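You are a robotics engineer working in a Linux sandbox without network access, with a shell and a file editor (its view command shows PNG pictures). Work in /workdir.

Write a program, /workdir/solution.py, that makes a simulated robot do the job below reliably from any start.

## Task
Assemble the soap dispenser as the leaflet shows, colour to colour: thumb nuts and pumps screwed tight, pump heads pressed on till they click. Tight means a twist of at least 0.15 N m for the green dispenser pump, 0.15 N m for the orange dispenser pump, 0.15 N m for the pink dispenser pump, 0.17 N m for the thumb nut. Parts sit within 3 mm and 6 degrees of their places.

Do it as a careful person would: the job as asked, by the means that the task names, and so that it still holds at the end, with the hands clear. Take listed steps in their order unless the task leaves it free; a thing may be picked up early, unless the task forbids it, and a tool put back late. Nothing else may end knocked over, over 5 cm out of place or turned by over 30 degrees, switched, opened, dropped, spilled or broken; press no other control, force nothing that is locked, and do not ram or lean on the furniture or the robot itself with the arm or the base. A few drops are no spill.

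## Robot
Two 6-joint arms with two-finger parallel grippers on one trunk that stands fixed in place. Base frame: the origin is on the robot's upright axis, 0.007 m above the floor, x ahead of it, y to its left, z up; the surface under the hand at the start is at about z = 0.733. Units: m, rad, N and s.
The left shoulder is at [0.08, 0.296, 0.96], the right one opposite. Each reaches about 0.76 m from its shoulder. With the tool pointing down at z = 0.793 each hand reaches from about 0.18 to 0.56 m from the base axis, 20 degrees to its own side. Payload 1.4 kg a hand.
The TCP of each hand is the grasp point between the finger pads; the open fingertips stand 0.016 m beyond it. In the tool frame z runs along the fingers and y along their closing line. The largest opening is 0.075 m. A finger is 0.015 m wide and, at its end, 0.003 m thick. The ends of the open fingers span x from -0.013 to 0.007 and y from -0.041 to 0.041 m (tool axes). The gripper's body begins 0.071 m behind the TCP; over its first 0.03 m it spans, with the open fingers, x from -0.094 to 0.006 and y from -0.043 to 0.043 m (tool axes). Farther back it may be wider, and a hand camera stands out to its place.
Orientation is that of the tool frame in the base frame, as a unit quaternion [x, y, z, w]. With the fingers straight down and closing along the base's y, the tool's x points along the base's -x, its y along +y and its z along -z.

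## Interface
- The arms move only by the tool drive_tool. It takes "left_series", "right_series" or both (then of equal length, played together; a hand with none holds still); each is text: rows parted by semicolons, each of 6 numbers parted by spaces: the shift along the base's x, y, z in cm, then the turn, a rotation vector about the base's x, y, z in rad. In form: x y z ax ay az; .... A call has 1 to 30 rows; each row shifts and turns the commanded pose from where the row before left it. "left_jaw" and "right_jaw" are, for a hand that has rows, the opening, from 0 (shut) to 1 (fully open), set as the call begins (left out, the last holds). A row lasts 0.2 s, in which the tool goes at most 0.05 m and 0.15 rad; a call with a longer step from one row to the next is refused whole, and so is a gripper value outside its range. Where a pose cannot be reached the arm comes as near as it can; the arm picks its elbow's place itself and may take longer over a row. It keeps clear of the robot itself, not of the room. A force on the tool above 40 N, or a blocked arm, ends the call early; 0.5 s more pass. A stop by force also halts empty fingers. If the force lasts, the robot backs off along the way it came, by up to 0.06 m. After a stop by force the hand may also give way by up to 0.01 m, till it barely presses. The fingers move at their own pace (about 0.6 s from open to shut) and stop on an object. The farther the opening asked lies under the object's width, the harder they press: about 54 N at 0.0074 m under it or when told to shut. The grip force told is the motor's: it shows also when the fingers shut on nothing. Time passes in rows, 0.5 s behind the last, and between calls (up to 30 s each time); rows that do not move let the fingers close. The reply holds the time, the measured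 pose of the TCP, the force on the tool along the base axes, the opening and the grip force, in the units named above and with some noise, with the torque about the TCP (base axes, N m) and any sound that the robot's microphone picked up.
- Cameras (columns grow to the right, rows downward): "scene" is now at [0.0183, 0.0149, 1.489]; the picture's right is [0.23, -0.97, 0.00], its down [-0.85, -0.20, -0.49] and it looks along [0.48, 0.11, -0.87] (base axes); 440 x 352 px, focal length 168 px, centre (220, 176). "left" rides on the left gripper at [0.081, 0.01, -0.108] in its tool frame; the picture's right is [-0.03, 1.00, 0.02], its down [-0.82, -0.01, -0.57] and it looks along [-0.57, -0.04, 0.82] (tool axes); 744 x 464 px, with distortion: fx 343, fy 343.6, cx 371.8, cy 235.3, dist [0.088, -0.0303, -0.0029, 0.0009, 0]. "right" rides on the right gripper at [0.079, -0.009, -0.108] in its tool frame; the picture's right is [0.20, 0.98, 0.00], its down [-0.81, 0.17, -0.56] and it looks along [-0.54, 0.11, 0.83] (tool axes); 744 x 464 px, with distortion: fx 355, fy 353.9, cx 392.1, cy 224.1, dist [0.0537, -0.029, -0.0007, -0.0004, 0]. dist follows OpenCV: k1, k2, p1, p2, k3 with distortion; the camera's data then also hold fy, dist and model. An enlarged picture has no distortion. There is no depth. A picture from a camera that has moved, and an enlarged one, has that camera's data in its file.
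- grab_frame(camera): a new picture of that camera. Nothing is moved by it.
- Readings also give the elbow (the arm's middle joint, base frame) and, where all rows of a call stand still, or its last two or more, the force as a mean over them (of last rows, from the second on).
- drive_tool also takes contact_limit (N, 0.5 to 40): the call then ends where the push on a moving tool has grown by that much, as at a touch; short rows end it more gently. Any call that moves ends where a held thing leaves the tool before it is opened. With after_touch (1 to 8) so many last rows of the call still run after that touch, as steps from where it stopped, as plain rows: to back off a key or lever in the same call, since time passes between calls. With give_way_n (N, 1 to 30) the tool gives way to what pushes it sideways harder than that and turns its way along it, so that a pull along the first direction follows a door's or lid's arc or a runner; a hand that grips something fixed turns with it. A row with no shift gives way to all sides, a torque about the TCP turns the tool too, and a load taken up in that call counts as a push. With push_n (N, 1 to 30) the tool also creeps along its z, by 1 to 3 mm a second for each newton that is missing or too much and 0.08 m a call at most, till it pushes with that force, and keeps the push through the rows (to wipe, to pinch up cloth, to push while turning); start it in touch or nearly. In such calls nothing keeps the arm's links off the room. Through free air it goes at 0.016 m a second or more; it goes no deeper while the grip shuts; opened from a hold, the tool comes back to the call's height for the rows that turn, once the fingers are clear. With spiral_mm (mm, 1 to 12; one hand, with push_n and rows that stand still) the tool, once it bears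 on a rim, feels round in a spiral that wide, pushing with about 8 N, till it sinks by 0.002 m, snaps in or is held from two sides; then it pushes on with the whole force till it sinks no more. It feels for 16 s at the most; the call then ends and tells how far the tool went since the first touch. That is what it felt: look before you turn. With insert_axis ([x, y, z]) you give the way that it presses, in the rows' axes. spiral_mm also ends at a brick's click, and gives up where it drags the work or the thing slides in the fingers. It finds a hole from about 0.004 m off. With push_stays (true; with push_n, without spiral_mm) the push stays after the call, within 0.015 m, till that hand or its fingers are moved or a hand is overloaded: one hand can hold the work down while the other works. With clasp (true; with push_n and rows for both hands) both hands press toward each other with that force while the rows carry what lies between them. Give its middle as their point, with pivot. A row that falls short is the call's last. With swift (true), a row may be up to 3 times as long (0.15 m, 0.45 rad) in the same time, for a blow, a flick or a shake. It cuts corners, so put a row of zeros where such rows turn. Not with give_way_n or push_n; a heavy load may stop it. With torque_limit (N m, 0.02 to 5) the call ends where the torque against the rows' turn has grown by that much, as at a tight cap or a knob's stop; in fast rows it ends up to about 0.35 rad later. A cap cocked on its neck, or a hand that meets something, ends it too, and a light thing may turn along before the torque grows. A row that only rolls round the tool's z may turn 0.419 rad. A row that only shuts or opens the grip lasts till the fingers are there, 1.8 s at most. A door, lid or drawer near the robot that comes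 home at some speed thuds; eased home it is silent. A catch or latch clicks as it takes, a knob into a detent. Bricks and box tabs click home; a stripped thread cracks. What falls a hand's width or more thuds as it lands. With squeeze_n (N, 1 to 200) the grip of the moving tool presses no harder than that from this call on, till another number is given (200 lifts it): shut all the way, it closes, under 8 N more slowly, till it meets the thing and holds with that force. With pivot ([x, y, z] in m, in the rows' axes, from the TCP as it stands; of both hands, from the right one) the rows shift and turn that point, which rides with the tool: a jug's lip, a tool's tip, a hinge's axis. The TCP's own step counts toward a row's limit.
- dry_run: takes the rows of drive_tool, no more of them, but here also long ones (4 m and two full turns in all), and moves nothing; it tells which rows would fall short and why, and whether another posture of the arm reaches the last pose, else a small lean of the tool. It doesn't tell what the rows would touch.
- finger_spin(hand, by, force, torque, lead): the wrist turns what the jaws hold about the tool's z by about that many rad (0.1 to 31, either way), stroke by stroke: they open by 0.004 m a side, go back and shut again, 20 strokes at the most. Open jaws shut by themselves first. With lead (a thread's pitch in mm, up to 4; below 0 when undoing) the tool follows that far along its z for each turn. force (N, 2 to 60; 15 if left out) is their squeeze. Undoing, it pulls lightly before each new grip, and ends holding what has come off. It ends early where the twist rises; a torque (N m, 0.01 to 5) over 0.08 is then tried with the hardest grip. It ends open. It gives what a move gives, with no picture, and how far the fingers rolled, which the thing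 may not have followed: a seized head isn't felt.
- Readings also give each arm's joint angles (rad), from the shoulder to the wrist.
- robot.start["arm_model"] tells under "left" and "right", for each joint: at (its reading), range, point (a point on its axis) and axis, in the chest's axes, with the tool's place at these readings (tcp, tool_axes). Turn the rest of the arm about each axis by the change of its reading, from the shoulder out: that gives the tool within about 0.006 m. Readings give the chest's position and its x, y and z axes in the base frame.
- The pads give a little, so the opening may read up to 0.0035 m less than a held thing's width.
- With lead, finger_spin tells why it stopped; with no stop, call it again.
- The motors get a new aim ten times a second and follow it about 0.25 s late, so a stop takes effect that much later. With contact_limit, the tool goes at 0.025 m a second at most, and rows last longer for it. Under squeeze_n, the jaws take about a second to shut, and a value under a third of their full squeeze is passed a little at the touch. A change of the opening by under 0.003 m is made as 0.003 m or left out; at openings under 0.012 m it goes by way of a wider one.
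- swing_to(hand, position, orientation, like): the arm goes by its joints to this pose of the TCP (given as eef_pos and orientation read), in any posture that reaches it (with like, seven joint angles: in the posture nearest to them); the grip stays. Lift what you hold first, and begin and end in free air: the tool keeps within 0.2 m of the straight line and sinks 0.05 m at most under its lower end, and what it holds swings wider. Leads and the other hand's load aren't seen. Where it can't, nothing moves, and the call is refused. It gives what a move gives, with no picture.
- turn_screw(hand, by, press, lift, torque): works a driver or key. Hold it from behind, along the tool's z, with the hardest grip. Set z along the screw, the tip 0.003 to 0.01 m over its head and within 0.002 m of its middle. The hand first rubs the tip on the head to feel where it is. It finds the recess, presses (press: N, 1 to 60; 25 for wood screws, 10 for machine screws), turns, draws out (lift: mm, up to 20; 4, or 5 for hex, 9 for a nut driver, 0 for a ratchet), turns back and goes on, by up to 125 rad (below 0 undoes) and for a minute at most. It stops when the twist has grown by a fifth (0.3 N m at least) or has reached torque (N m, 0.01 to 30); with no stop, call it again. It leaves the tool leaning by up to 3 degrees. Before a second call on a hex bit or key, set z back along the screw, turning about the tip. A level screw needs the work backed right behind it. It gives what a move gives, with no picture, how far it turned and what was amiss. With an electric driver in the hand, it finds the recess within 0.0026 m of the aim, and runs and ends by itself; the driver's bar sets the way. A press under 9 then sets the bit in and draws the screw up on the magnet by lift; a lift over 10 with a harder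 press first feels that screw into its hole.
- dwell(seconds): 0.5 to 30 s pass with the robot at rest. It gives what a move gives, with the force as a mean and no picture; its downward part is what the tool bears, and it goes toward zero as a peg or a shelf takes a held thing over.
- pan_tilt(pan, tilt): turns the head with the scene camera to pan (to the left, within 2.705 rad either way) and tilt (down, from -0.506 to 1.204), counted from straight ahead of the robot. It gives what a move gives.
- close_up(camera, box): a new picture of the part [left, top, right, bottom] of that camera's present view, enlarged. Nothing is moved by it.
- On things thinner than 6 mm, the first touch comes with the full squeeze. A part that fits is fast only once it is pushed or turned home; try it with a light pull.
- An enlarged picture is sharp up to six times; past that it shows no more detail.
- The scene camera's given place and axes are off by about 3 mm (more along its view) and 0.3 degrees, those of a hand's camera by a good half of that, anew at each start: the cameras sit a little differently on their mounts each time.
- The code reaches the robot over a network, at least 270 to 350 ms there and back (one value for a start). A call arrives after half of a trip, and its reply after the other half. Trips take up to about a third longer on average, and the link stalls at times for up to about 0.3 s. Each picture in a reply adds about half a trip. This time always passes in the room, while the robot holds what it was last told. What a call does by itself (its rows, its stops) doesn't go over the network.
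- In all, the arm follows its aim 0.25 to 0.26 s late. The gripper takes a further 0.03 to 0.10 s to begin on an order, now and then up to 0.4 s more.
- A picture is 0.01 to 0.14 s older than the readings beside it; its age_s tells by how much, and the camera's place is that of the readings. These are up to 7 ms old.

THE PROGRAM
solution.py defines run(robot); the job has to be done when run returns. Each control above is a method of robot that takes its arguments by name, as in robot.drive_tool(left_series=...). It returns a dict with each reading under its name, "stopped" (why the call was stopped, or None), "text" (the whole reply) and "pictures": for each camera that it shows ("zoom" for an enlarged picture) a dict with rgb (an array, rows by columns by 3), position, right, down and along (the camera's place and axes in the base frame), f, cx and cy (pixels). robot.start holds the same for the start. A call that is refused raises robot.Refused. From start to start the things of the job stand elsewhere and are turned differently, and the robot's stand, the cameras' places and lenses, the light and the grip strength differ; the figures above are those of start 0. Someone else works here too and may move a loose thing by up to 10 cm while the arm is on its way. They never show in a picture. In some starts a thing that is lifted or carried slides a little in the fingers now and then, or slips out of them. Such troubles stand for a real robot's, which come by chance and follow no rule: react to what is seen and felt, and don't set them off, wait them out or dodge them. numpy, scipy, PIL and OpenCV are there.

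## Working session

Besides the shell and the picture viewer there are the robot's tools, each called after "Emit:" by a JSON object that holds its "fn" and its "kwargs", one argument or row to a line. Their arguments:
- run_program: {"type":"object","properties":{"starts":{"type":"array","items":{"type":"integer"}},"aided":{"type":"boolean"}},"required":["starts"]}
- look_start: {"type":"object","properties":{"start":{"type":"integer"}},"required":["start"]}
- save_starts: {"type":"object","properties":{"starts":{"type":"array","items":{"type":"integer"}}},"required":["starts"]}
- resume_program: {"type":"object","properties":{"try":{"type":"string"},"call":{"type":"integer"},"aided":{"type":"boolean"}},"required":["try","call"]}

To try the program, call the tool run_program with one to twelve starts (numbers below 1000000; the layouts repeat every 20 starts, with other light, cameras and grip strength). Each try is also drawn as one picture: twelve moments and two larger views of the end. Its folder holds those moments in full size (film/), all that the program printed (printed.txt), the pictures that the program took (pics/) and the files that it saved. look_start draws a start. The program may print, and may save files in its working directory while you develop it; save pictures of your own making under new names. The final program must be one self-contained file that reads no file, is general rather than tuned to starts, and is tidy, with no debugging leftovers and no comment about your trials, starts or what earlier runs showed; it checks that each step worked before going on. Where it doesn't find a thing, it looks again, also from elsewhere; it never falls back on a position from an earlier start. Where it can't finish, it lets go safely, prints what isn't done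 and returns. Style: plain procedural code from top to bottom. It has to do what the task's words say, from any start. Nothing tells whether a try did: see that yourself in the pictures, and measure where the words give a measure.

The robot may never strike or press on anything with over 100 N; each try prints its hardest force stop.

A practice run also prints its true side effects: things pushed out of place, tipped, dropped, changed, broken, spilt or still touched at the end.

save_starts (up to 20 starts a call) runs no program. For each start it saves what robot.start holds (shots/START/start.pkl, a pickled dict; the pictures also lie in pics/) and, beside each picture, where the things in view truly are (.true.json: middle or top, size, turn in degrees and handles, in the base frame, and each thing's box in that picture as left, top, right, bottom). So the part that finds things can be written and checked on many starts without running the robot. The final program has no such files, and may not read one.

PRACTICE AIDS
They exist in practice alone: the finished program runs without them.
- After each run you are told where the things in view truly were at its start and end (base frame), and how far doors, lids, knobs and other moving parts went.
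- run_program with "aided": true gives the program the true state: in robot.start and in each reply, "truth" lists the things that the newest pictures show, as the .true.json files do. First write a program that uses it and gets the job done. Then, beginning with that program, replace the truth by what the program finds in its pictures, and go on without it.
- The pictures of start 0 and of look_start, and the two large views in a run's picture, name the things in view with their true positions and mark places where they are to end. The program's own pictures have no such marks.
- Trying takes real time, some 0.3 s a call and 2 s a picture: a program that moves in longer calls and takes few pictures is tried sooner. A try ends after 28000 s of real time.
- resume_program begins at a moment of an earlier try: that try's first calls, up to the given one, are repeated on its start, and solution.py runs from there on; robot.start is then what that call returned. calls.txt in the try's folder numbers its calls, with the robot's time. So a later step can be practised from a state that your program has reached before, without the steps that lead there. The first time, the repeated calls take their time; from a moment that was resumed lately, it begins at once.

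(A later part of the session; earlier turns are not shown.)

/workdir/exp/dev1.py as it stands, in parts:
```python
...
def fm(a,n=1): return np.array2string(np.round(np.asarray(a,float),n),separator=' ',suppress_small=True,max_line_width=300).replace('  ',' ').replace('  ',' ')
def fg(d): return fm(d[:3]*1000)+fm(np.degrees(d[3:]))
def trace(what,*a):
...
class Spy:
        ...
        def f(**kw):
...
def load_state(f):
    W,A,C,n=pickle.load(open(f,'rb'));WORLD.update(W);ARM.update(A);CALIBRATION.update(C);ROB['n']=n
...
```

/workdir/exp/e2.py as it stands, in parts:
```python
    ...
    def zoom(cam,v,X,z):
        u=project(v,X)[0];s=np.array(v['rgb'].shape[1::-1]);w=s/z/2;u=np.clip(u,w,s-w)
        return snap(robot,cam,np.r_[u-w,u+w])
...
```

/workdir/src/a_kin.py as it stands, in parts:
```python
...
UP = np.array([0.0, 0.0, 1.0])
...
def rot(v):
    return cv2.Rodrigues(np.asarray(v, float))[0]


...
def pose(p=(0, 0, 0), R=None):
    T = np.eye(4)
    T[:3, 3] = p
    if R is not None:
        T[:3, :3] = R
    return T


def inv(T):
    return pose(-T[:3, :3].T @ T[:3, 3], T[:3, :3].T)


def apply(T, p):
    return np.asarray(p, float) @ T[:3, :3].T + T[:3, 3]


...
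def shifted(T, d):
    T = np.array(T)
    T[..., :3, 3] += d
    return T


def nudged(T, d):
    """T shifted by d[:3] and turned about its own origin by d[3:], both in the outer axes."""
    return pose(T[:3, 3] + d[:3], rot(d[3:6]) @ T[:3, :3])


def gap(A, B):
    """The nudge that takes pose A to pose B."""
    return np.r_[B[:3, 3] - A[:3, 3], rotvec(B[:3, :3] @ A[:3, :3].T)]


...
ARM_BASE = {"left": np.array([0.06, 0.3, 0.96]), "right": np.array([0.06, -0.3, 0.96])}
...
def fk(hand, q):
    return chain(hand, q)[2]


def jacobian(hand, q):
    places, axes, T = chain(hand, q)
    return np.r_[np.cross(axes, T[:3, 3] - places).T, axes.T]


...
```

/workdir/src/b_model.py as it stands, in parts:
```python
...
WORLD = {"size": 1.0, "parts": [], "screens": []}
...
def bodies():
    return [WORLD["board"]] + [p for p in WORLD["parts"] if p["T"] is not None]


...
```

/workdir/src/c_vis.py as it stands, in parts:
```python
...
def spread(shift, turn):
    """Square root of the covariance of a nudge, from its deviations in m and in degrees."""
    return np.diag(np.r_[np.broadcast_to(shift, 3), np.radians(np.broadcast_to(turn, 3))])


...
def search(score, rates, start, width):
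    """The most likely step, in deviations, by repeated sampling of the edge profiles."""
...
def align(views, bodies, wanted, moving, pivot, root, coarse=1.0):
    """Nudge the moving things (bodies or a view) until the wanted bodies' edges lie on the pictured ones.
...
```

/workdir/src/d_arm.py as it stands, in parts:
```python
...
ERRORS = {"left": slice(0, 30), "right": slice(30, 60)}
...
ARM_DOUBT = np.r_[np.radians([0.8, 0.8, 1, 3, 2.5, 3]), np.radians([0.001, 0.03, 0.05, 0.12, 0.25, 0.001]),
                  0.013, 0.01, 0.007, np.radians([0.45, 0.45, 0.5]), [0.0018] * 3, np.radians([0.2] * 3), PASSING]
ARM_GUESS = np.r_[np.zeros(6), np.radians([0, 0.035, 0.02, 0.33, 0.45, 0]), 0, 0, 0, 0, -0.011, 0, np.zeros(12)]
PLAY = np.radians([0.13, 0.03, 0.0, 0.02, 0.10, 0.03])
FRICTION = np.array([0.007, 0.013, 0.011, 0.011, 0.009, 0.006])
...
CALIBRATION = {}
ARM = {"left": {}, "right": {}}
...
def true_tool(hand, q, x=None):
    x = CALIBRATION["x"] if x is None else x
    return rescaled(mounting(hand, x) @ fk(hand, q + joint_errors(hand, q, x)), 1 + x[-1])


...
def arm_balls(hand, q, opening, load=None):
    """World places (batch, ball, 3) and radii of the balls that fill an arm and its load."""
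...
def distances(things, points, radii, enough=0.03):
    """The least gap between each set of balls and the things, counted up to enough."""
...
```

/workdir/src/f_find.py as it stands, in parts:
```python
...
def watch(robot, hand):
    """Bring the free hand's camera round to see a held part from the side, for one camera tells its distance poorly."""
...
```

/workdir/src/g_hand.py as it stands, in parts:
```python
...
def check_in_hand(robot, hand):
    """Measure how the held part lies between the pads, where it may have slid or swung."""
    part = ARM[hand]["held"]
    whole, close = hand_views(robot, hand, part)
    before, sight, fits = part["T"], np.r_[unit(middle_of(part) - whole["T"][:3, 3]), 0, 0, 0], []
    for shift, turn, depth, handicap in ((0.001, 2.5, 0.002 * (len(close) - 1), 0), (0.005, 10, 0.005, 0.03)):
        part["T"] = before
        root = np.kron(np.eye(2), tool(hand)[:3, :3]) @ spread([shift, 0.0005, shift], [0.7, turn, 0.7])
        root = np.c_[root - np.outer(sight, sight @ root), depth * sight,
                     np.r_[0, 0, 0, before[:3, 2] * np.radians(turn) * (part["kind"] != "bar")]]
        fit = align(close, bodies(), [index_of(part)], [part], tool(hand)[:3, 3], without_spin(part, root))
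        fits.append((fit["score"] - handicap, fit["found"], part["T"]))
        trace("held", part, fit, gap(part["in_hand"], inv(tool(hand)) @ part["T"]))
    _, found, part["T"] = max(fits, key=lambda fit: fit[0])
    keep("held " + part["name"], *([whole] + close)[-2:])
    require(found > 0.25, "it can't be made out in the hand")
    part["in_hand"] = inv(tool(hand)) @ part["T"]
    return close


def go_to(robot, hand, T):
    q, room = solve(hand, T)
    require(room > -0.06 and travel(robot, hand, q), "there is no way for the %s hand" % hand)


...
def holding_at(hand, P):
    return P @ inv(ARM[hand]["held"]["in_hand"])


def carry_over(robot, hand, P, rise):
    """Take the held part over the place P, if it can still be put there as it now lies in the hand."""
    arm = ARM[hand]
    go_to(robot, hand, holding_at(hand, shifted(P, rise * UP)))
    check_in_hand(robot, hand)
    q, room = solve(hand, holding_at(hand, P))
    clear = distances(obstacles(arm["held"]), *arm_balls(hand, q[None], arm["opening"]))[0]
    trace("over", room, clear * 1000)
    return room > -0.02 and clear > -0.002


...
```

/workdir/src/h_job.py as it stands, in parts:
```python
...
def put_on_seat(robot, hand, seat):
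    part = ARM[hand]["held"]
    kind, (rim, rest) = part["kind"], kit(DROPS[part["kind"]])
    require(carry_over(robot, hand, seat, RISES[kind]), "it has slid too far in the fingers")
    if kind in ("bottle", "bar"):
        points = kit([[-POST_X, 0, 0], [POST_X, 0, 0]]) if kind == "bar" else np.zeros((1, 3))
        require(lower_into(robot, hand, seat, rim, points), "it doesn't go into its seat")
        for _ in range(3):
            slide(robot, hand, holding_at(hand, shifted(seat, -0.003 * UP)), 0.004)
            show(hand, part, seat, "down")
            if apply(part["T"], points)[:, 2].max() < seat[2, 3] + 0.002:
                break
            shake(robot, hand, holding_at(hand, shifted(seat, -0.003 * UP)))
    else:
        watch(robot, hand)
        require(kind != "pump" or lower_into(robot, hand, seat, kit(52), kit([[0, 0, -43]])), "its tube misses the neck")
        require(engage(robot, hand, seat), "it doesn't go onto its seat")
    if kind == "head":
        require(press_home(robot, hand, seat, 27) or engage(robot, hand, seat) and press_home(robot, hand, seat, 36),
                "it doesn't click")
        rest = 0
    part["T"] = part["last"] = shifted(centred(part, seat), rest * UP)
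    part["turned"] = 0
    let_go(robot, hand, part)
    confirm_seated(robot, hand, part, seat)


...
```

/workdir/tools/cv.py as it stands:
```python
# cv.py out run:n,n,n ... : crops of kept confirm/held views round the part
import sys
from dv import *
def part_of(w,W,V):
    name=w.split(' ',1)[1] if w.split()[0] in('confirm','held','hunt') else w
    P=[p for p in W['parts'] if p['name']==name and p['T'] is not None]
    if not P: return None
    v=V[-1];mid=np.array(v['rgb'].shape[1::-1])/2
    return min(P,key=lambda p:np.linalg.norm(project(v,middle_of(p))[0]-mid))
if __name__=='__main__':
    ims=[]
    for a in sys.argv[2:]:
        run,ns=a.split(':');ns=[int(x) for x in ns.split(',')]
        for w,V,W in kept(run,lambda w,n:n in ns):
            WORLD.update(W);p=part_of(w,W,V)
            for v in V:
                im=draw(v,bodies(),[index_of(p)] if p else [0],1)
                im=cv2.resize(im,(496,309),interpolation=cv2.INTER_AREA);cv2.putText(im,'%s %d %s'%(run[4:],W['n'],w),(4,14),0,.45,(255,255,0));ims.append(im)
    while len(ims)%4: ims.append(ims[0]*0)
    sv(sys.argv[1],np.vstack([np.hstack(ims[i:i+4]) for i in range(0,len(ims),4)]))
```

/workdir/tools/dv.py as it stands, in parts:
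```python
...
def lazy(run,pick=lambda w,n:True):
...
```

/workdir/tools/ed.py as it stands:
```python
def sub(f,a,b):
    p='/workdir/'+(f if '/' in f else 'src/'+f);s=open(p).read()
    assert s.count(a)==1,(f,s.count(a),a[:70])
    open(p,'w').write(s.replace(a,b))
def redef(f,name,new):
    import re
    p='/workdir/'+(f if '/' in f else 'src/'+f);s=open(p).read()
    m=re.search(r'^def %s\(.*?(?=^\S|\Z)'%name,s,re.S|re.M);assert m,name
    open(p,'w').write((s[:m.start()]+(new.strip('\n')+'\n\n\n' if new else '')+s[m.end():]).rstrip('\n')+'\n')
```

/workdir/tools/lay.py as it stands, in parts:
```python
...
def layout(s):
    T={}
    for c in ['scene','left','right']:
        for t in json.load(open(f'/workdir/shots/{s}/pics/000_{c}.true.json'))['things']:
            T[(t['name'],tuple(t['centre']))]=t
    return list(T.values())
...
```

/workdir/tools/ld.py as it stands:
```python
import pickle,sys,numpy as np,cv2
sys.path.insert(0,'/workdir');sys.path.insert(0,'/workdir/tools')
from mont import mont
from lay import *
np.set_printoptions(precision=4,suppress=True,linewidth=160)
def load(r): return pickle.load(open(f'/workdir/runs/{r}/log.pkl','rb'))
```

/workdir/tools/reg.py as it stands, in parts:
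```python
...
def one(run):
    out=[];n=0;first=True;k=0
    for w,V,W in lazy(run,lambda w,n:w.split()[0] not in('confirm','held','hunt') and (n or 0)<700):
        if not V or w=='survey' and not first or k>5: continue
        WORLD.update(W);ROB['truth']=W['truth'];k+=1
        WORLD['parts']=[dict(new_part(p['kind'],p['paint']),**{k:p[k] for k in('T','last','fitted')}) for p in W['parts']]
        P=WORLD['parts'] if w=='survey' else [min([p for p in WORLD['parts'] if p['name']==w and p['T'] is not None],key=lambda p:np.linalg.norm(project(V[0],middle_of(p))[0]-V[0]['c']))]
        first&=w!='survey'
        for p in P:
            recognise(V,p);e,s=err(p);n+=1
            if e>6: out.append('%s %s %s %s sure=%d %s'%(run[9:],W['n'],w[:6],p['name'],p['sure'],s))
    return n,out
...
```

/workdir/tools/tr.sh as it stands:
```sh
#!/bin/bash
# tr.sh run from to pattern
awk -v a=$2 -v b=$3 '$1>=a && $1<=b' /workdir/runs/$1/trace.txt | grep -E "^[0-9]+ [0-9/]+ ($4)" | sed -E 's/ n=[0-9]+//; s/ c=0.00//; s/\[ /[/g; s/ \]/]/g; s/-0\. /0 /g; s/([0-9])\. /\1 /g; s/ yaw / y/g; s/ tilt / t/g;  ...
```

```bash
cd /workdir/tools; python3 - <<'E'
from ed import *
sub('g_hand.py','''def carry_over(robot, hand, P, rise):''','''def carry_over(robot, hand, P, rise, watched=False):''')
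sub('g_hand.py','''    go_to(robot, hand, holding_at(hand, shifted(P, rise * UP)))
''','''    go_to(robot, hand, holding_at(hand, shifted(P, rise * UP)))
    if watched:
        watch(robot, hand)
''')
sub('h_job.py','''RISES[kind]), "it has slid''','''RISES[kind], True), "it has slid''')
sub('h_job.py','''        watch(robot, hand)
''','')
sub('g_hand.py','''((0.001, 2.5, 0.002 * (len(close) - 1), 0), (0.005, 10, 0.005, 0.03))''','''((0.001, 2.5, 0.002 * (len(close) - 1), 0), (0.005, 4 * len(close), 0.005, 0.03))''')
sub('tools/reg.py',"lambda w,n:w.split()[0] not in('confirm','held','hunt') and (n or 0)<700","lambda w,n:w.split()[0] not in('confirm','held','hunt') and (n or 0)<700 and re.search((sys.argv[2:] or ['.'])[0],w)")
E
time OMP_NUM_THREADS=1 python3 reg.py '021*' 'survey|bottle|head' | cut -c1-170
```

```text
110 checked
203 11 survey nut sure=0 [ -60.9 -192. -3.1] yaw -0 tilt 0.0 TRUE [ -63.8 -195.6 8. ] yaw 68 tilt 0
204 484 orange orange bottle sure=0 
204 488 orange orange bottle sure=0 
204 530 orange orange bottle sure=0 [-22.1 -85.1 18.8] yaw 61 tilt 90.0 TRUE [ -10.3 -105.4 37.8] yaw -120 tilt 90
204 545 orange orange bottle sure=0 [ 14.1 -102.1 18.8] yaw 58 tilt 90.0 TRUE [ -10.3 -105.4 37.8] yaw -120 tilt 90
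206 9 survey orange head sure=0 
208 609 pink b pink bottle sure=0 [ 43. -119.1 19.5] yaw 60 tilt 90.0 TRUE [ 40.7 -118.5 32. ] yaw 55 tilt 102
209 11 survey nut sure=0 
209 213 orange orange bottle sure=1 [ 59.7 104.7 48.5] yaw 127 tilt 0.0 TRUE [56.8 91.3 47.9] yaw 125 tilt 0
209 230 orange orange bottle sure=0 [ 60.8 103.9 48.7] yaw 126 tilt 0.0 TRUE [56.8 91.3 47.9] yaw 125 tilt 0
209 309 orange orange bottle sure=0 [ 59.9 105.1 48.8] yaw 125 tilt 0.0 TRUE [56.8 91.3 47.9] yaw 125 tilt 0
210 10 survey nut sure=0 
215 9 survey nut sure=0 [ 119.9 -212.1 -0.5] yaw 39 tilt 90.0 TRUE [ 116.5 -210.7 1. ] yaw -159 tilt 39
real	0m51.740s
user	1m33.361s
sys	0m1.060s
```

```bash
cd /workdir/tools; python3 cv.py /tmp/a.png 021_start209:213,230; ./tr.sh 021_start209 0 340 'recognised orange bottle' 190 | head -12
```

```text
11 recognised orange bottle (16) 1.74 0.69 [56.9 91.7 48.6] y125 t0.0 | 1.52 0.71 [61.6 97.7 40.2] y125 t0.9 TRUE [56.8 91.3 47.9] y125 t0
11 recognised orange bottle (17) 1.74 0.69 [56.9 91.7 48.6] y125 t0.0 | 1.52 0.71 [61.6 97.7 40.2] y125 t0.9 TRUE [56.8 91.3 47.9] y125 t0
41 recognised orange bottle (11) 1.74 0.71 [56.9 91.7 48.6] y125 t0.0 | 1.57 0.74 [61.1 97.2 40.8] y125 t0.9 TRUE [56.8 91.3 47.9] y125 t0
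96 recognised orange bottle (11) 1.75 0.70 [56.9 91.7 48.6] y125 t0.0 | 1.57 0.72 [61.1 97.2 40.8] y125 t0.9 TRUE [56.8 91.3 47.9] y125 t0
104 recognised orange bottle (11) 1.75 0.71 [56.9 91.7 48.6] y125 t0.0 | 1.57 0.73 [61.1 97.2 40.8] y125 t0.9 TRUE [56.8 91.3 47.9] y125 t0
154 recognised orange bottle (11) 1.75 0.71 [56.9 91.7 48.6] y125 t0.0 | 1.57 0.74 [61.1 97.2 40.8] y125 t0.9 TRUE [56.8 91.3 47.9] y125 t0
162 recognised orange bottle (11) 1.75 0.72 [56.9 91.7 48.6] y125 t0.0 | 1.57 0.74 [61.1 97.2 40.8] y125 t0.9 TRUE [56.8 91.3 47.9] y125 t0
209 recognised orange bottle (11) 1.75 0.71 [56.9 91.7 48.6] y125 t0.0 | 1.57 0.74 [61.1 97.2 40.8] y125 t0.9 TRUE [56.8 91.3 47.9] y125 t0
213 recognised orange bottle (21) 1.24 0.56 [59.7 104.8 48.5] y127 t0.0 | 1.02 0.45 [60.9 105.2 44.5] y124 t3.6 TRUE [56.8 91.3 47.9] y125 t0
213 recognised orange bottle (1) 1.24 0.53 [60.2 104.8 47.7] y125 t1.2 TRUE [56.8 91.3 47.9] y125 t0
226 recognised orange bottle (11) 1.74 0.70 [57.1 92.1 48.3] y125 t0.0 | 1.57 0.73 [61.1 97.2 40.8] y125 t0.9 TRUE [56.8 91.3 47.9] y125 t0
230 recognised orange bottle (23) 1.02 0.55 [60.8 103.9 48.7] y126 t0.0 | 0.73 0.41 [68.2 104.2 40.7] y122 t2.5 TRUE [56.8 91.3 47.9] y125 t0
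```

View /tmp/a.png

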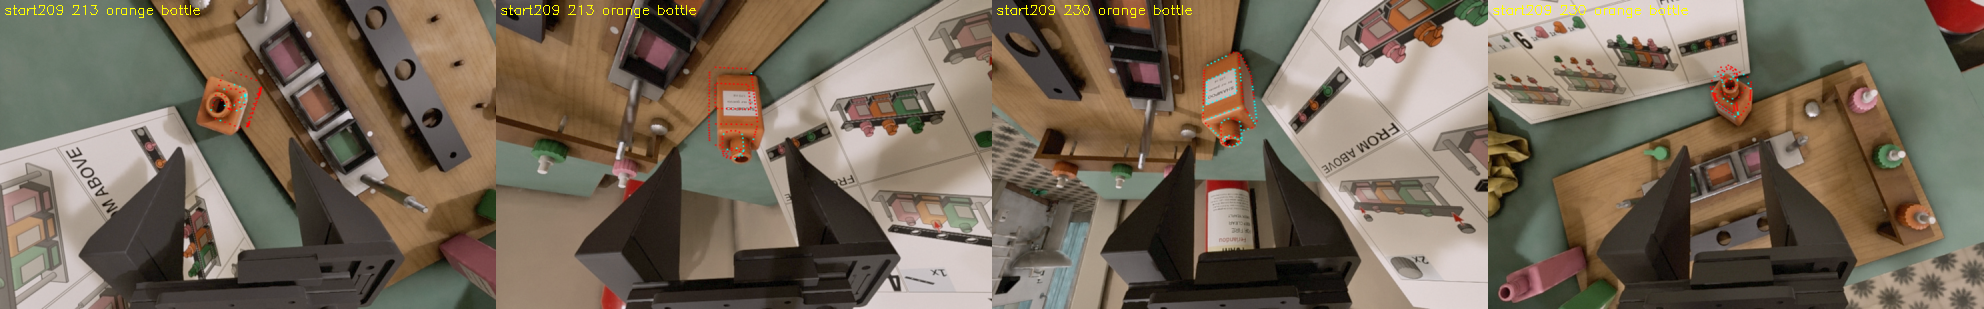

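```bash
cd /workdir/tools; for r in ../runs/019* ../runs/021*; do echo -n "$(basename $r | cut -c10-):"; grep " locate " $r/trace.txt | awk '{split($5,a,"=");split($6,b,"=");split($7,c,"=");n++; if(a[2]>60&&b[2]<0.42)f++; if(c[2]>=6)g++} END{printf "%d/%d/%d ",f,g,n}'; done; echo; ./tr.sh 021_start209 0 235 'locate left' 120 | awk '{printf "%s %s %s; ",$1,substr($4,7),substr($5,5)}'; cat > q_.py <<'E'
from dv import *
for w,V,W in lazy('021_start209',lambda w,n:n in(213,230,309)):
    WORLD.update(W)
    for v in V:
        T=v['T']
        for s in (.012,.003): f=align([v],bodies(),[0],[v],v['T'][:3,3],spread(s,s*250))
        print(W['n'],f['count'],'%.2f'%f['found'],fg(gap(T,v['T'])),fm(T[:3,3]*1e3,0))
L=pickle.load(open('/workdir/runs/021_start209/log.pkl','rb'))
C={int(l.split()[0]):float(l.split()[1]) for l in open('/workdir/runs/021_start209/calls.txt') if l[0].isdigit()}
for h,a,q,w,c in L:
    if C[209]<c<C[216] or C[226]<c<C[230]: print(h,c,fm(a,2),fm((a-q)*1e3,0),fm(w[:3],0))
E
python3 q_.py
```

```text
101:0/0/156 102:0/0/135 105:1/0/322 109:16/3/288 111:0/0/33 112:0/0/228 114:9/0/299 118:0/0/121 203:2/0/290 204:0/1/298 206:0/0/263 208:0/0/348 209:8/0/207 210:0/0/228 215:1/0/208 217:2/0/251 
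24 0.77 2.0; 26 0.74 1.6; 28 0.74 0.8; 30 0.73 0.7; 32 0.74 1.1; 48 0.69 0.9; 52 0.59 1.0; 56 0.81 0.6; 58 0.77 1.3; 60 0.69 0.9; 66 0.61 0.8; 68 0.70 0.3; 70 0.32 4.5; 82 0.62 0.6; 109 0.69 0.6; 111 0.68 0.9; 115 0.73 0.8; 119 0.69 4.0; 123 0.63 0.3; 126 0.76 1.0; 130 0.78 0.7; 141 0.37 2.3; 145 0.62 0.7; 167 0.70 0.7; 169 0.67 1.0; 173 0.74 1.0; 177 0.68 3.5; 181 0.64 0.4; 184 0.82 1.8; 187 0.79 0.4; 197 0.68 0.5; 199 0.78 1.2; 211 0.28 2.8; 213 0.34 2.8; 216 0.74 0.6; 228 0.30 2.3; 230 0.80 1.1; 233 0.82 0.9; 213 1195 0.67 [ -1.4 -13.7 -2.4][-0. 0.4 -0.8] [ 33. 90. 271.]
213 868 0.69 [-2. -9.1 -0.9][-0.2 0.3 -0.7] [-68. -17. 193.]
230 1049 0.71 [ -1.7 -10.1 -1. ][-0.1 0.4 -0.6] [-103. 71. 201.]
230 1018 0.80 [-0. 1.7 -0.1][-0.2 -0. -0.1] [ 37. -21. 336.]
309 648 0.75 [ -1.7 -11. -1.1][-0.1 0.3 -0.6] [-86. 30. 200.]
309 812 0.64 [-0.6 -3.1 0.9][ 0.6 -0.2 -0. ] [-117. 159. 166.]
left 476.0 [-0.02 1.16 -1.03 1.18 -0.39 -1.95] [ 1. 35. -44. 22. -7. -2.] [-9. -0. -1.]
left 480.7 [-0.33 1.02 -0.91 0.96 0.22 -0.34] [ -4. -22. 2. -7. 6. 8.] [-2. 1. -2.]
left 486.1 [-0.33 1.02 -0.91 0.96 0.22 -0.34] [ -3. -20. 1. -5. 7. 5.] [ 3. -2. 1.]
left 488.3 [-0.18 0.86 -0.54 0.5 -0.21 0.34] [ 6. -19. -0. -7. -14. 12.] [ 3. -1. 0.]
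left 513.5 [-0.23 1.06 -0.96 0.94 -0.06 0.23] [ -3. 46. -66. 20. -6. 7.] [-1. 2. 0.]
left 518.6 [-0.69 0.81 -0.54 0.98 0.76 1.98] [ -4. -14. -3. -5. 13. 6.] [ 1. -1. -1.]
```

```bash
cd /workdir/tools; cat > q_.py <<'E'
from dv import *
import json
run='021_start209'
load_state(f'/workdir/runs/{run}/state_cal.pkl')
L=pickle.load(open(f'/workdir/runs/{run}/log.pkl','rb'))
C={int(l.split()[0]):float(l.split()[1]) for l in open(f'/workdir/runs/{run}/calls.txt') if l[0].isdigit()}
J=[json.load(open(f)) for f in sorted(glob.glob(f'/workdir/runs/{run}/pics/*zoom.json'))]
P=np.array([j['position'] for j in J])
leaf=WORLD['screens'][1]
for n in (68,70,82,141,145,199,211,213,216,228,230):
    h,a,q,w,c=[l for l in L if l[0]=='left' and l[4]<C[n]][-1]
    T=fk(h,q)@ARM[h]['mount'];i=np.linalg.norm(P-T[:3,3],axis=1).argmin()
    pts,r=arm_balls(h,q[None],.075);up=np.linspace(apply(WORLD['base'],ARM_BASE[h]),pts[0,-1],8)
    print(n,fm(q,2),fm((a-q)*1e3,0),'moved',fm((P[i]-T[:3,3])*1e3),'leaflet',fm(distances([leaf],pts,r,.2)*1e3,0),fm(w,1))
t=[t for t in layout(9) if 'leaflet' in t['name']][0];print(t,fm(inv(WORLD['base'])@leaf['T']@[0,0,.15,1],3))
E
python3 q_.py | cut -c1-260
```

```text
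68 [-0.04 0.75 -0.24 0.52 -0.02 0.16] [ -3. 14. -14. 5. 9. -6.] moved [ 0. -0.5 0.2] leaflet [33.] [-4.6 1.2 1. -0. -0. -0. ]
70 [-0.28 1.17 -0.97 1.25 0.33 1.76] [ -5. 24. -30. 25. 9. 8.] moved [-0.1 -0. -0. ] leaflet [52.] [-1.8 0.9 -0.4 -0. -0. -0. ]
82 [-0.59 0. 0.74 0.76 0.03 -0.12] [ -2. 8. 11. -12. 8. 4.] moved [ 0.2 -0.1 -0. ] leaflet [200.] [-0.1 1. 1.3 0. 0. 0. ]
141 [-0.38 1.18 -0.89 0.28 0. 0.07] [ -5. 33. -54. 29. 4. 0.] moved [ 0.1 -0.2 0.2] leaflet [113.] [-8.3 3.5 -0.1 -0. -0.1 0.1]
145 [-0.08 0.95 -0.46 1.07 0.17 1.16] [ 2. 13. 4. -7. 11. 5.] moved [-0.2 0.2 0.2] leaflet [30.] [-2.9 -0.5 1.2 0. -0.1 0. ]
199 [-0.79 1.05 -0.75 0.98 0.91 1.87] [-1. 6. 11. -6. 10. 9.] moved [0. 0.2 0.2] leaflet [200.] [-0.4 0.9 0.3 -0. 0. 0. ]
211 [-0.02 1.12 -0.98 1.16 -0.38 -1.94] [ 1. 35. -44. 22. -7. -2.] moved [0.3 0.1 0.5] leaflet [31.] [-9.3 -0.5 -0.8 0. -0.1 -0. ]
213 [-0.33 1.04 -0.91 0.96 0.22 -0.34] [ -4. -22. 2. -7. 6. 8.] moved [ 0.2 -0.1 0.3] leaflet [119.] [-1.9 1. -2.1 -0.1 0. 0. ]
216 [-0.19 0.88 -0.54 0.51 -0.2 0.33] [ 6. -19. -0. -7. -14. 12.] moved [ 0.1 -0. 0. ] leaflet [77.] [ 3.4 -0.9 0. 0. 0.1 0. ]
228 [-0.23 1.01 -0.9 0.92 -0.05 0.22] [ -3. 46. -66. 20. -6. 7.] moved [ 0.3 0.1 -0.3] leaflet [95.] [-1.3 1.8 0. -0. 0.1 -0. ]
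230 [-0.68 0.83 -0.54 0.99 0.75 1.97] [ -4. -14. -3. -5. 13. 6.] moved [-0.1 0.4 0.1] leaflet [200.] [ 0.8 -0.6 -1.2 -0. -0. -0. ]
{'name': 'dispenser leaflet', 'centre': [0.658, 0.384, 0.866], 'size': [0.42, 0.193, 0.265], 'yaw': -47.0, 'tilt': 0, 'foot_top_z': [0.734, 0.999], 'box': [547, 302, 760, 479]} [0.628 0.371 0.877 1. ]
```

```bash
cd /workdir/tools; cat > q_.py <<'E'
from dv import *
import re,os
rows=[]
for d in sorted(glob.glob('/workdir/runs/0[12][189]_*')):
    if not os.path.exists(d+'/state_end.pkl'): continue
    L=pickle.load(open(d+'/log.pkl','rb'));run=d[-3:]
    C={int(l.split()[0]):float(l.split()[1]) for l in open(d+'/calls.txt') if l[0].isdigit()}
    for l in open(d+'/trace.txt'):
        m=re.match(r'(\d+) \S+ locate (\w+) n=(\d+) found=(\S+) far=(\S+) (.*)',l)
        if m and int(m[3])>60:
            h,a,q,w,c=[l for l in L if l[0]==m[2] and l[4]<C[int(m[1])]][-1]
            rows.append((run,int(m[1]),h,q,float(m[4]),float(m[5]),m[6]))
Q=np.array([r[3] for r in rows]);F=np.array([r[4] for r in rows]);FAR=np.array([r[5] for r in rows])
for lo in np.arange(-1.2,-.5,.1):
    m=(Q[:,2]>lo)&(Q[:,2]<=lo+.1);print('%.1f'%lo,m.sum(),(F[m]<.42).sum(),fm(np.median(FAR[m])),sorted({r[0]+r[2][0] for r,k in zip(rows,m) if k and r[4]>.5})[:12])
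print([(r[0],r[1],fm(r[3],2)) for r in rows if r[4]<.42 and r[3][2]>-.8][:14])
print([(r[0],r[1],fm(r[3][:3],2),r[4],r[6]) for r in rows if r[4]>.5 and r[3][2]<-.85][:8])
E
python3 q_.py | cut -c1-1000
```

```text
-1.2 3 0 0.9 ['105l']
-1.1 42 6 1.2 ['105l', '109r', '112r', '203r', '204r', '206r', '210r', '215r', '217r', 't12r']
-1.0 167 20 1.1 ['102l', '105l', '105r', '109l', '109r', '111l', '112l', '112r', '114l', '118r', '203l', '203r']
-0.9 219 8 0.9 ['101l', '101r', '102l', '102r', '105l', '105r', '109l', '109r', '111l', '112l', '112r', '114l']
-0.8 301 3 0.9 ['101r', '102l', '102r', '105l', '105r', '109l', '109r', '111l', '112l', '112r', '114l', '114r']
-0.7 382 0 0.8 ['101l', '101r', '102l', '102r', '105l', '105r', '109l', '109r', '111l', '111r', '112l', '112r']
-0.6 370 0 0.8 ['101l', '101r', '102l', '102r', '105l', '105r', '109l', '109r', '111l', '111r', '112l', '112r']
[('t12', 313, '[ 0.06 0.64 -0.19 1.1 0.05 -0.85]'), ('t12', 391, '[ 0.06 0.64 -0.2 1.11 0.05 -0.85]'), ('t12', 461, '[ 0.06 0.64 -0.2 1.11 0.05 -0.85]'), ('t12', 712, '[ 0.05 0.64 -0.2 1.11 0.04 -0.85]'), ('t12', 799, '[ 0.06 0.65 -0.2 1.11 0.04 -0.85]'), ('t12', 877, '[ 0.06 0.65 -0.21 1.11 0.05 -0.85]'), ('t12', 963, '[ 0.06 0.64 -0.2 1.11 0.04 -0.85]'), ('t12', 1042, '[ 0.06 0.65 -0.2 1.11 0.04 -0.85]'), ('105', 1754, '[-0.02 0.93 -0.31 1.08 -0.09 -0.88]'), ('114', 1495, '[-0.1 1.06 -0.71 1.28 -0.02 -0.66]'), ('209', 258, '[-0.32 0.99 -0.79 0.81 -0.49 0.81]'), ('209', 441, '[-0.27 0.97 -0.8 0.55 -0.07 0.16]'), ('215', 82, '[ 0.39 0.79 -0.22 0.95 0.03 1.22]'), ('217', 395, '[ 0.55 0.37 0.42 0.8 -0.31 1.6 ]')]
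[('t11', 106, '[-0.47 1.01 -0.93]', 0.78, '[-0.4 0.6 -0.7][-0. -0. 0.1]'), ('t11', 109, '[-0.47 1.01 -0.89]', 0.81, '[-0.5 0.1 0.2][-0. -0.1 -0. ]'), ('t11', 164, '[-0.35 1.12 -0.89]', 0.61, '[-0.9 0.1 0.7][-0. -0.1 0. ]'), ('t11', 249, '[ 0.65 1.11 -0.87]', 0.72, '[-2.7 -0.9 -0.4][-0. 0. 0.2]'), ('t11', 265, '[ 0.69 1.06 -0.86]', 0.76, '[-0.3 -0.5 -0. ][0.1 0. 0.2]'), ('t11', 435, '[-0.29 1.08 -0.97]', 0.63, '[-0.6 -0.2 -0.2][ 0. -0.1 0.2]'), ('t11', 437, '[-0.43 1.02 -0.99]', 0.69, '[ 0.2 -0.5 -0.2][ 0. -0.1 -0. ]'), ('t12', 162, '[-0.47 1.08 -0.86]', 0.79, '[-0.1 -0.7 -0.6][ 0. 0.3 -0.1]')]
```

```bash
cd /workdir/tools; cat > q_.py <<'E'
from dv import *
import re
for run in ('021_start209','019_start109','019_start114'):
    d='/workdir/runs/'+run;L=pickle.load(open(d+'/log.pkl','rb'));load_state(d+'/state_cal.pkl')
    C={int(l.split()[0]):float(l.split()[1]) for l in open(d+'/calls.txt') if l[0].isdigit()}
    loc=[(int(m[1]),float(m[2])) for m in (re.match(r'(\d+) \S+ locate left n=\d+ found=(\S+)',l) for l in open(d+'/trace.txt')) if m]
    info={n:([l for l in L if l[0]=='left' and l[4]<C[n]][-1],f) for n,f in loc};info={n:v for n,v in info.items() if v[0][2][2]<-.76};k=0;seen=[]
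    print(run,fm(np.degrees(CALIBRATION['x'][:6])),fm(CALIBRATION['x'][12:15]*1e3),'scale %.3f'%CALIBRATION['x'][-1])
    for w,V,W in lazy(run,lambda w,n:w!='survey' and any(0<=n-m<4 for m in info)):
        WORLD.update(W)
        for v in V:
            if v['f']>400: continue
            for m,((h,a,q,wr,c),f0) in info.items():
                if 0<=W['n']-m<4 and np.linalg.norm((true_tool(h,q)@ARM[h]['mount'])[:3,3]-v['T'][:3,3])<.015 and k<8 and all(np.abs(q-s).max()>.1 for s in seen):
                    T=v['T'];k+=1;seen.append(q)
                    for s in (.012,.003): f=align([v],bodies(),[0],[v],v['T'][:3,3],spread(s,s*250))
                    B=inv(WORLD['base']);print(' ',m,f0,'%.2f'%f['found'],fm(q,2),fm((a-q)[:4]*1e3,0),fg(gap(B@true_tool(h,q)@ARM[h]['mount'],B@v['T'])))
E
python3 q_.py | cut -c1-200
```

```text
021_start209 [ 0.4 0.2 0.1 4.3 -1.8 -2.1] [19.7 6.5 -9.5] scale -0.019
  70 0.32 0.69 [-0.28 1.17 -0.97 1.25 0.33 1.76] [ -5. 24. -30. 25.] [-12.8 -10.1 -7.3][-0. 0.5 -0.5]
  141 0.37 0.83 [-0.38 1.18 -0.89 0.28 0. 0.07] [ -5. 33. -54. 29.] [-5.6 -6.7 -0.2][-0.1 0.4 -0.6]
  211 0.28 0.67 [-0.02 1.12 -0.98 1.16 -0.38 -1.94] [ 1. 35. -44. 22.] [-12.9 -6.2 -7.3][ 0.1 0.3 -0.7]
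  213 0.34 0.69 [-0.33 1.04 -0.91 0.96 0.22 -0.34] [ -4. -22. 2. -7.] [-3.8 -3.7 -2.9][-0.3 0.6 -0.6]
  228 0.3 0.71 [-0.23 1.01 -0.9 0.92 -0.05 0.22] [ -3. 46. -66. 20.] [-4.9 -7.7 -2.3][-0. 0.5 -0.5]
  258 0.35 0.70 [-0.32 0.99 -0.79 0.81 -0.49 0.81] [ -6. 23. -27. -2.] [-5.4 -8.2 -0.6][ 0.2 0.4 -0.4]
  307 0.27 0.75 [-0.27 1.03 -0.92 0.93 0.08 -0.05] [ 7. 27. -33. 6.] [-5.5 -9. -2.7][-0.1 0.4 -0.7]
  309 0.62 0.64 [-0.1 1. -0.78 0.85 -0.4 0.8 ] [ 5. -14. -7. 4.] [ -4.5 -11.1 -1.6][ 0.1 0.6 -0.6]
019_start109 [ 0.4 0.1 0.2 4. -2. -2.1] [18.6 8.2 -6.5] scale -0.016
  55 0.76 0.76 [-0.41 1.23 -0.77 0.18 0.2 -0.45] [ 2. 46. -7. -54.] [-6.6 -4.9 0.8][-0. 0.2 -0.5]
  224 0.18 0.56 [-0.14 1.13 -1.02 1.24 -0.4 -1.8 ] [-2. 1. 8. -3.] [-12.1 -0.3 -7.7][-1.5 1.8 -0.8]
  280 0.33 0.51 [-0.02 1.16 -0.82 1.05 -0.71 -1.69] [-4. 6. 12. -9.] [-8.2 -0.6 -5.9][-1.3 1.2 -0.7]
  311 0.25 0.66 [-0.45 1.04 -0.98 0.99 -0.07 0.26] [ -0. 18. -21. 18.] [-8.7 -6.2 -1.3][ 0.2 0.5 -0.8]
  357 0.78 0.80 [-0.38 0.93 -0.78 1.19 -0.01 0.35] [ -5. 5. -15. 15.] [-3.4 -1.6 -2.1][-0. 0.2 0. ]
  359 0.64 0.66 [-0.16 0.97 -0.91 0.97 -0.37 0.73] [ 3. 19. -25. 2.] [ -8. -11.5 -1.6][ 0.2 0.5 -0.7]
  520 0.26 0.74 [-0.08 1.24 -0.93 0.96 -0.85 -1.79] [ -4. 11. -2. -11.] [ -9.6 -10. -5. ][ 0.3 1.1 -1.2]
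  523 0.82 0.89 [-0.48 1.03 -0.98 0.87 0.21 -0.23] [ -7. 6. 13. -22.] [-7.5 -4.6 -2.3][-0. 0.4 -0.6]
019_start114 [-0.3 -0. 0.2 -3.8 1.3 0.1] [-10.3 0.3 -2.6] scale 0.001
  32 0.27 0.64 [-0.29 1.17 -0.97 1.04 -0.28 0.57] [ 5. 4. 21. -29.] [11.1 5.7 -4.7][0.2 0.3 0.9]
  34 0.31 0.78 [-0.38 1.14 -0.87 0.96 0.19 -0.48] [ -7. -22. 10. -7.] [12.2 8.3 -3.8][0.1 0.2 0.8]
  41 0.77 0.78 [-0.64 1.06 -0.87 1.07 0.19 -0.48] [-3. 7. -4. -0.] [ 8.8 2.2 -1.7][-0.1 -0.1 0.3]
  110 0.67 0.69 [-0.32 1.08 -0.78 0.89 -0.16 0.3 ] [ -1. 27. -32. 2.] [ 8.3 3.6 -2.3][0.1 0.2 0.8]
  112 0.74 0.76 [-0.45 1.09 -0.92 1.13 0.31 -0.8 ] [ -2. 16. -17. 21.] [12.9 9.7 -3.1][-0.1 0.3 0.9]
  1553 0.71 0.86 [-0.57 0.92 -0.77 1.05 0.34 -0.64] [ 6. 38. -50. 9.] [ 2.4 -0.4 0.5][ 0.4 0. -0. ]
```

```bash
cd /workdir/tools; cat > calset.py <<'E'
# collects (hand,q,lag,true camera pose in base frame) from kept whole views
from dv import *
import re,sys
from multiprocessing import Pool
def one(run):
    d='/workdir/runs/'+run;L=pickle.load(open(d+'/log.pkl','rb'));load_state(d+'/state_cal.pkl');out=[]
    C={int(l.split()[0]):float(l.split()[1]) for l in open(d+'/calls.txt') if l[0].isdigit()}
    info={int(m[1]):([l for l in L if l[0]==m[2] and l[4]<C[int(m[1])]][-1],float(m[3])) for m in (re.match(r'(\d+) \S+ locate (\w+) n=\d+ found=(\S+)',l) for l in open(d+'/trace.txt')) if m}
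    for w,V,W in lazy(run,lambda w,n:w!='survey'):
        WORLD.update(W)
        for v in V:
            if v['f']>400: continue
            c=[(np.linalg.norm((true_tool(i[0][0],i[0][2])@ARM[i[0][0]]['mount'])[:3,3]-v['T'][:3,3]),m) for m,i in info.items() if 0<=W['n']-m<5]
            if not c or min(c)[0]>.025: continue
            m=min(c)[1];(h,a,q,wr,_),f0=info[m]
            if any(o[1]==h and np.abs(q-o[2]).max()<.12 for o in out): continue
            for s in (.012,.003): f=align([v],bodies(),[0],[v],v['T'][:3,3],spread(s,s*250))
            if f['found']>.55 and f['count']>300: out.append((m,h,q,a-q,v['T'],f['cover'],f0))
    pickle.dump(out,open('/tmp/cal_%s.pkl'%run,'wb'));return len(out)
if __name__=='__main__': print(Pool(2).map(one,sys.argv[1:],1))
E
OMP_NUM_THREADS=1 python3 calset.py 021_start209 019_start114 021_start208 021_start217; cat > q_.py <<'E'
from dv import *
run='021_start209';load_state(f'/workdir/runs/{run}/state_cal.pkl');B=inv(WORLD['base'])
D=[o for o in pickle.load(open('/tmp/cal_%s.pkl'%run,'rb')) if o[1]=='left']
for m,h,q,lag,T,cov,f0 in sorted(D,key=lambda o:o[2][2])[5:26]:
    print(m,fm(q,2),fg(gap(B@true_tool(h,q)@ARM[h]['mount'],B@T)))
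E
python3 q_.py
```

```text
[56, 90, 89, 67]
228 [-0.23 1.01 -0.9 0.92 -0.05 0.22] [-4.9 -7.7 -2.3][-0. 0.5 -0.5]
141 [-0.38 1.18 -0.89 0.28 0. 0.07] [-5.6 -6.7 -0.2][-0.1 0.4 -0.6]
454 [-0.34 1.07 -0.87 1.29 0.19 1.7 ] [-10.5 -8.7 -6.1][-0.1 0.5 -0.4]
258 [-0.32 0.99 -0.79 0.81 -0.49 0.81] [-5.4 -8.2 -0.6][ 0.2 0.4 -0.4]
309 [-0.1 1. -0.78 0.85 -0.4 0.8 ] [ -4.5 -11.1 -1.6][ 0.1 0.6 -0.6]
494 [-0.27 0.96 -0.78 0.54 -0.07 0.16] [-1.6 -6.2 -1. ][-0.1 0.3 -0.4]
199 [-0.79 1.05 -0.75 0.98 0.91 1.87] [ 1.2 3.6 -6.5][-0.2 0.2 0. ]
119 [-0.42 1.08 -0.72 1.08 -0.11 -1.78] [-2.8 3.6 -4.4][ 0. 0.2 -0. ]
451 [-0.6 0.98 -0.7 0.61 0.13 -0.1 ] [ 5. -0.2 -0.5][-0.4 0.2 -0. ]
391 [-0.2 0.94 -0.64 1.23 0.19 1.31] [-4.3 -4.8 -4.7][-0.1 0.2 -0. ]
395 [-0.23 0.89 -0.64 0.82 -0.15 0.46] [ 0.1 -3.6 -1.7][-0.1 0.1 0.1]
456 [-0.29 1. -0.59 0.18 -0.06 0.12] [ 2.4 -4.2 -0.5][-0.1 0.2 -0.3]
385 [-0.62 0.91 -0.56 1.2 -0.12 -1.19] [ 4.6 4.4 -4.5][-0.1 -0.2 0.2]
56 [-0.36 0.89 -0.56 0.4 -0.01 0.09] [ 3.5 -2.8 1.3][-0.1 0.1 -0.2]
216 [-0.19 0.88 -0.54 0.51 -0.2 0.33] [ 3. -3.4 -1.3][-0.2 0.2 -0.1]
230 [-0.68 0.83 -0.54 0.99 0.75 1.97] [ 0. 3.8 -7.3][-0.2 0.2 0.1]
447 [-0.57 0.89 -0.54 1.24 -0.09 -0.88] [ 4.8 2.8 -4.4][-0.2 -0.2 0.3]
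836 [-0.53 0.91 -0.51 1.33 -0.14 -0.57] [ 3.2 1.6 -4.7][-0.3 -0.4 0.2]
568 [-0.62 0.89 -0.51 0.41 0.33 -0.29] [ 5.6 0.9 -1.1][-0.2 0.2 -0.1]
372 [-0.12 0.86 -0.5 0.9 -0.36 1.09] [-0.8 -4.2 -1.2][0. 0. 0.1]
233 [-0.24 0.83 -0.48 0.44 -0.02 0.11] [ 4.2 -1.9 0.3][-0.2 0. -0.1]
```

```bash
cd /workdir/tools; cat > calfit.py <<'E'
from dv import *
from scipy.optimize import least_squares
SETS=[('021_start209','left'),('019_start114','left'),('021_start208','left'),('021_start208','right'),('021_start217','left'),('021_start217','right'),('019_start114','right'),('021_start209','right')]
def fit(run,h,extra,n,sd,x0=None,base=1,show=0,sel=lambda q:True):
    load_state(f'/workdir/runs/{run}/state_cal.pkl');B=inv(WORLD['base'])
    D=[o for o in pickle.load(open('/tmp/cal_%s.pkl'%run,'rb')) if o[1]==h];Q=np.array([o[2] for o in D]);use=np.array([sel(q) for q in Q])
    PL=np.array([-PLAY*np.clip(o[3]/FRICTION*2,-1,1) for o in D]);Ts=np.array([o[4] for o in D])
    Wt=np.array([np.linalg.cholesky(np.linalg.inv(o[5]+spread(.0005,.08)**2)).T for o in D]);J=np.array([jacobian(h,q) for q in Q])
    SD=np.r_[ARM_DOUBT[:24],.015,sd];SD[12:15]*=base;X0=np.r_[ARM_GUESS[:24],0,np.zeros(n) if x0 is None else x0]
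    def errs(p):
        x=np.zeros(61);x[ERRORS[h]][:24]=p[:24];x[-1]=p[24];m=nudged(ARM[h]['mount'],p[18:24])
        T=true_tool(h,Q+PL+extra(h,Q,J,p[25:],p),x)@pose(m[:3,3]*(1+x[-1]),m[:3,:3])
        return np.c_[(Ts-T)[:,:3,3],Rotation.from_matrix(Ts[:,:3,:3]@T[:,:3,:3].transpose(0,2,1)).as_rotvec()]
    r=least_squares(lambda z:np.r_[np.einsum('nij,nj->ni',Wt,errs(X0+z*SD))[use].ravel(),z],np.zeros(len(SD)));p=X0+r.x*SD;E=errs(p)
    if show:
        for i in np.argsort(Q[:,2])[:show]:
            R=rot(-UP*Q[i,0])@B[:3,:3];print(D[i][0],fm(Q[i],2),fg(np.r_[R@E[i,:3],R@E[i,3:]]))
    return p,np.sqrt((E[:,:3]**2).sum(1).mean())*1e3,np.degrees(np.sqrt((E[:,3:]**2).sum(1).mean())),len(D)
if __name__=='__main__':
    for run,h in SETS:
        p,a,b,n=fit(run,h,lambda *a:0,0,[]);print(run,h,n,'%.2f mm %.2f deg'%(a,b),fm(np.degrees(p[:6])),fg(p[12:18]),'%.3f'%p[24])
    fit(*SETS[0],lambda *a:0,0,[],show=17,sel=lambda q:q[2]>-.6)
E
python3 calfit.py
```

```text
021_start209 left 43 4.53 mm 0.40 deg [ 0.2 -0.2 -2.8 7.8 -1.6 -2.2] [ 21.4 8.5 -32.2][-0.7 -1. 0.1] -0.031
019_start114 left 56 2.58 mm 0.31 deg [-0.1 -0.1 0.2 -4.1 1.1 0.3] [-13.9 -0.5 2.7][-0.1 -0.3 -0. ] 0.008
021_start208 left 52 1.08 mm 0.19 deg [ 0.1 0.6 -0.5 2.3 -1.1 1.6] [ 9.3 -4.6 -6.7][ 0.2 -0.9 0.1] 0.002
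021_start208 right 37 1.01 mm 0.15 deg [-0.4 0.1 0.3 -0.6 1.3 -1.7] [-0.9 -5.2 -4.2][-0.2 -0.8 -0.2] 0.001
021_start217 left 43 1.24 mm 0.25 deg [-0.1 0.3 0.6 -1.7 0.7 -1.8] [0.5 4.2 4.5][ 0.1 -1. -0. ] 0.004
021_start217 right 24 0.82 mm 0.10 deg [-0.3 0.2 -0.1 -0.4 1.1 3.5] [2.8 1. 4. ][-0.1 -0.4 -0.1] 0.004
019_start114 right 34 2.86 mm 0.33 deg [-0.5 -0.1 -1.3 5.7 1.6 -4.5] [ 18.1 3.4 -18.8][-0.4 -0.5 -0.2] -0.004
021_start209 right 13 1.74 mm 0.20 deg [-0.2 0.5 -1. 3.5 -0.7 -1.8] [ 14.1 5.2 -14.3][ 0.2 -0.6 -0.1] -0.028
211 [-0.02 1.12 -0.98 1.16 -0.38 -1.94] [-12.5 -10.3 -2.2][ 0. 0.5 -0.8]
70 [-0.28 1.17 -0.97 1.25 0.33 1.76] [ -6.8 -12.6 -2.1][ 0.1 0.5 -0.8]
387 [-0.68 1.11 -0.96 0.79 0.31 -0.4 ] [-2.9 -5.4 -0.4][-0. 0.3 -0.3]
307 [-0.27 1.03 -0.92 0.93 0.08 -0.05] [-7.7 -9.8 -1.2][ 0.1 0.4 -0.7]
213 [-0.33 1.04 -0.91 0.96 0.22 -0.34] [-6.9 -8. -1. ][-0.1 0.5 -0.7]
228 [-0.23 1.01 -0.9 0.92 -0.05 0.22] [-7.3 -8.4 -0.8][ 0.1 0.5 -0.7]
141 [-0.38 1.18 -0.89 0.28 0. 0.07] [-6.4 -9.7 -1.2][ 0. 0.3 -0.5]
454 [-0.34 1.07 -0.87 1.29 0.19 1.7 ] [-4.9 -8.7 -1.3][-0.1 0.4 -0.6]
258 [-0.32 0.99 -0.79 0.81 -0.49 0.81] [-4. -7.2 -0.3][ 0.2 0.3 -0.4]
309 [-0.1 1. -0.78 0.85 -0.4 0.8 ] [-5.5 -6.9 -0.5][ 0.1 0.4 -0.5]
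494 [-0.27 0.96 -0.78 0.54 -0.07 0.16] [-4. -5.7 -0.9][ 0.1 0.2 -0.2]
199 [-0.79 1.05 -0.75 0.98 0.91 1.87] [1.2 1.1 0.5][ 0. 0. -0.1]
119 [-0.42 1.08 -0.72 1.08 -0.11 -1.78] [-3.6 -4.6 -0.8][ 0.1 0.4 -0.3]
451 [-0.6 0.98 -0.7 0.61 0.13 -0.1 ] [0.3 0.2 0.4][-0.1 -0.1 -0.1]
391 [-0.2 0.94 -0.64 1.23 0.19 1.31] [-3.3 -1.7 -0.4][-0.1 0.1 -0.1]
395 [-0.23 0.89 -0.64 0.82 -0.15 0.46] [-2.5 -1.8 -0.2][ 0. 0. -0.]
456 [-0.29 1. -0.59 0.18 -0.06 0.12] [-0.2 -2. -0.9][-0. 0. -0.1]
```

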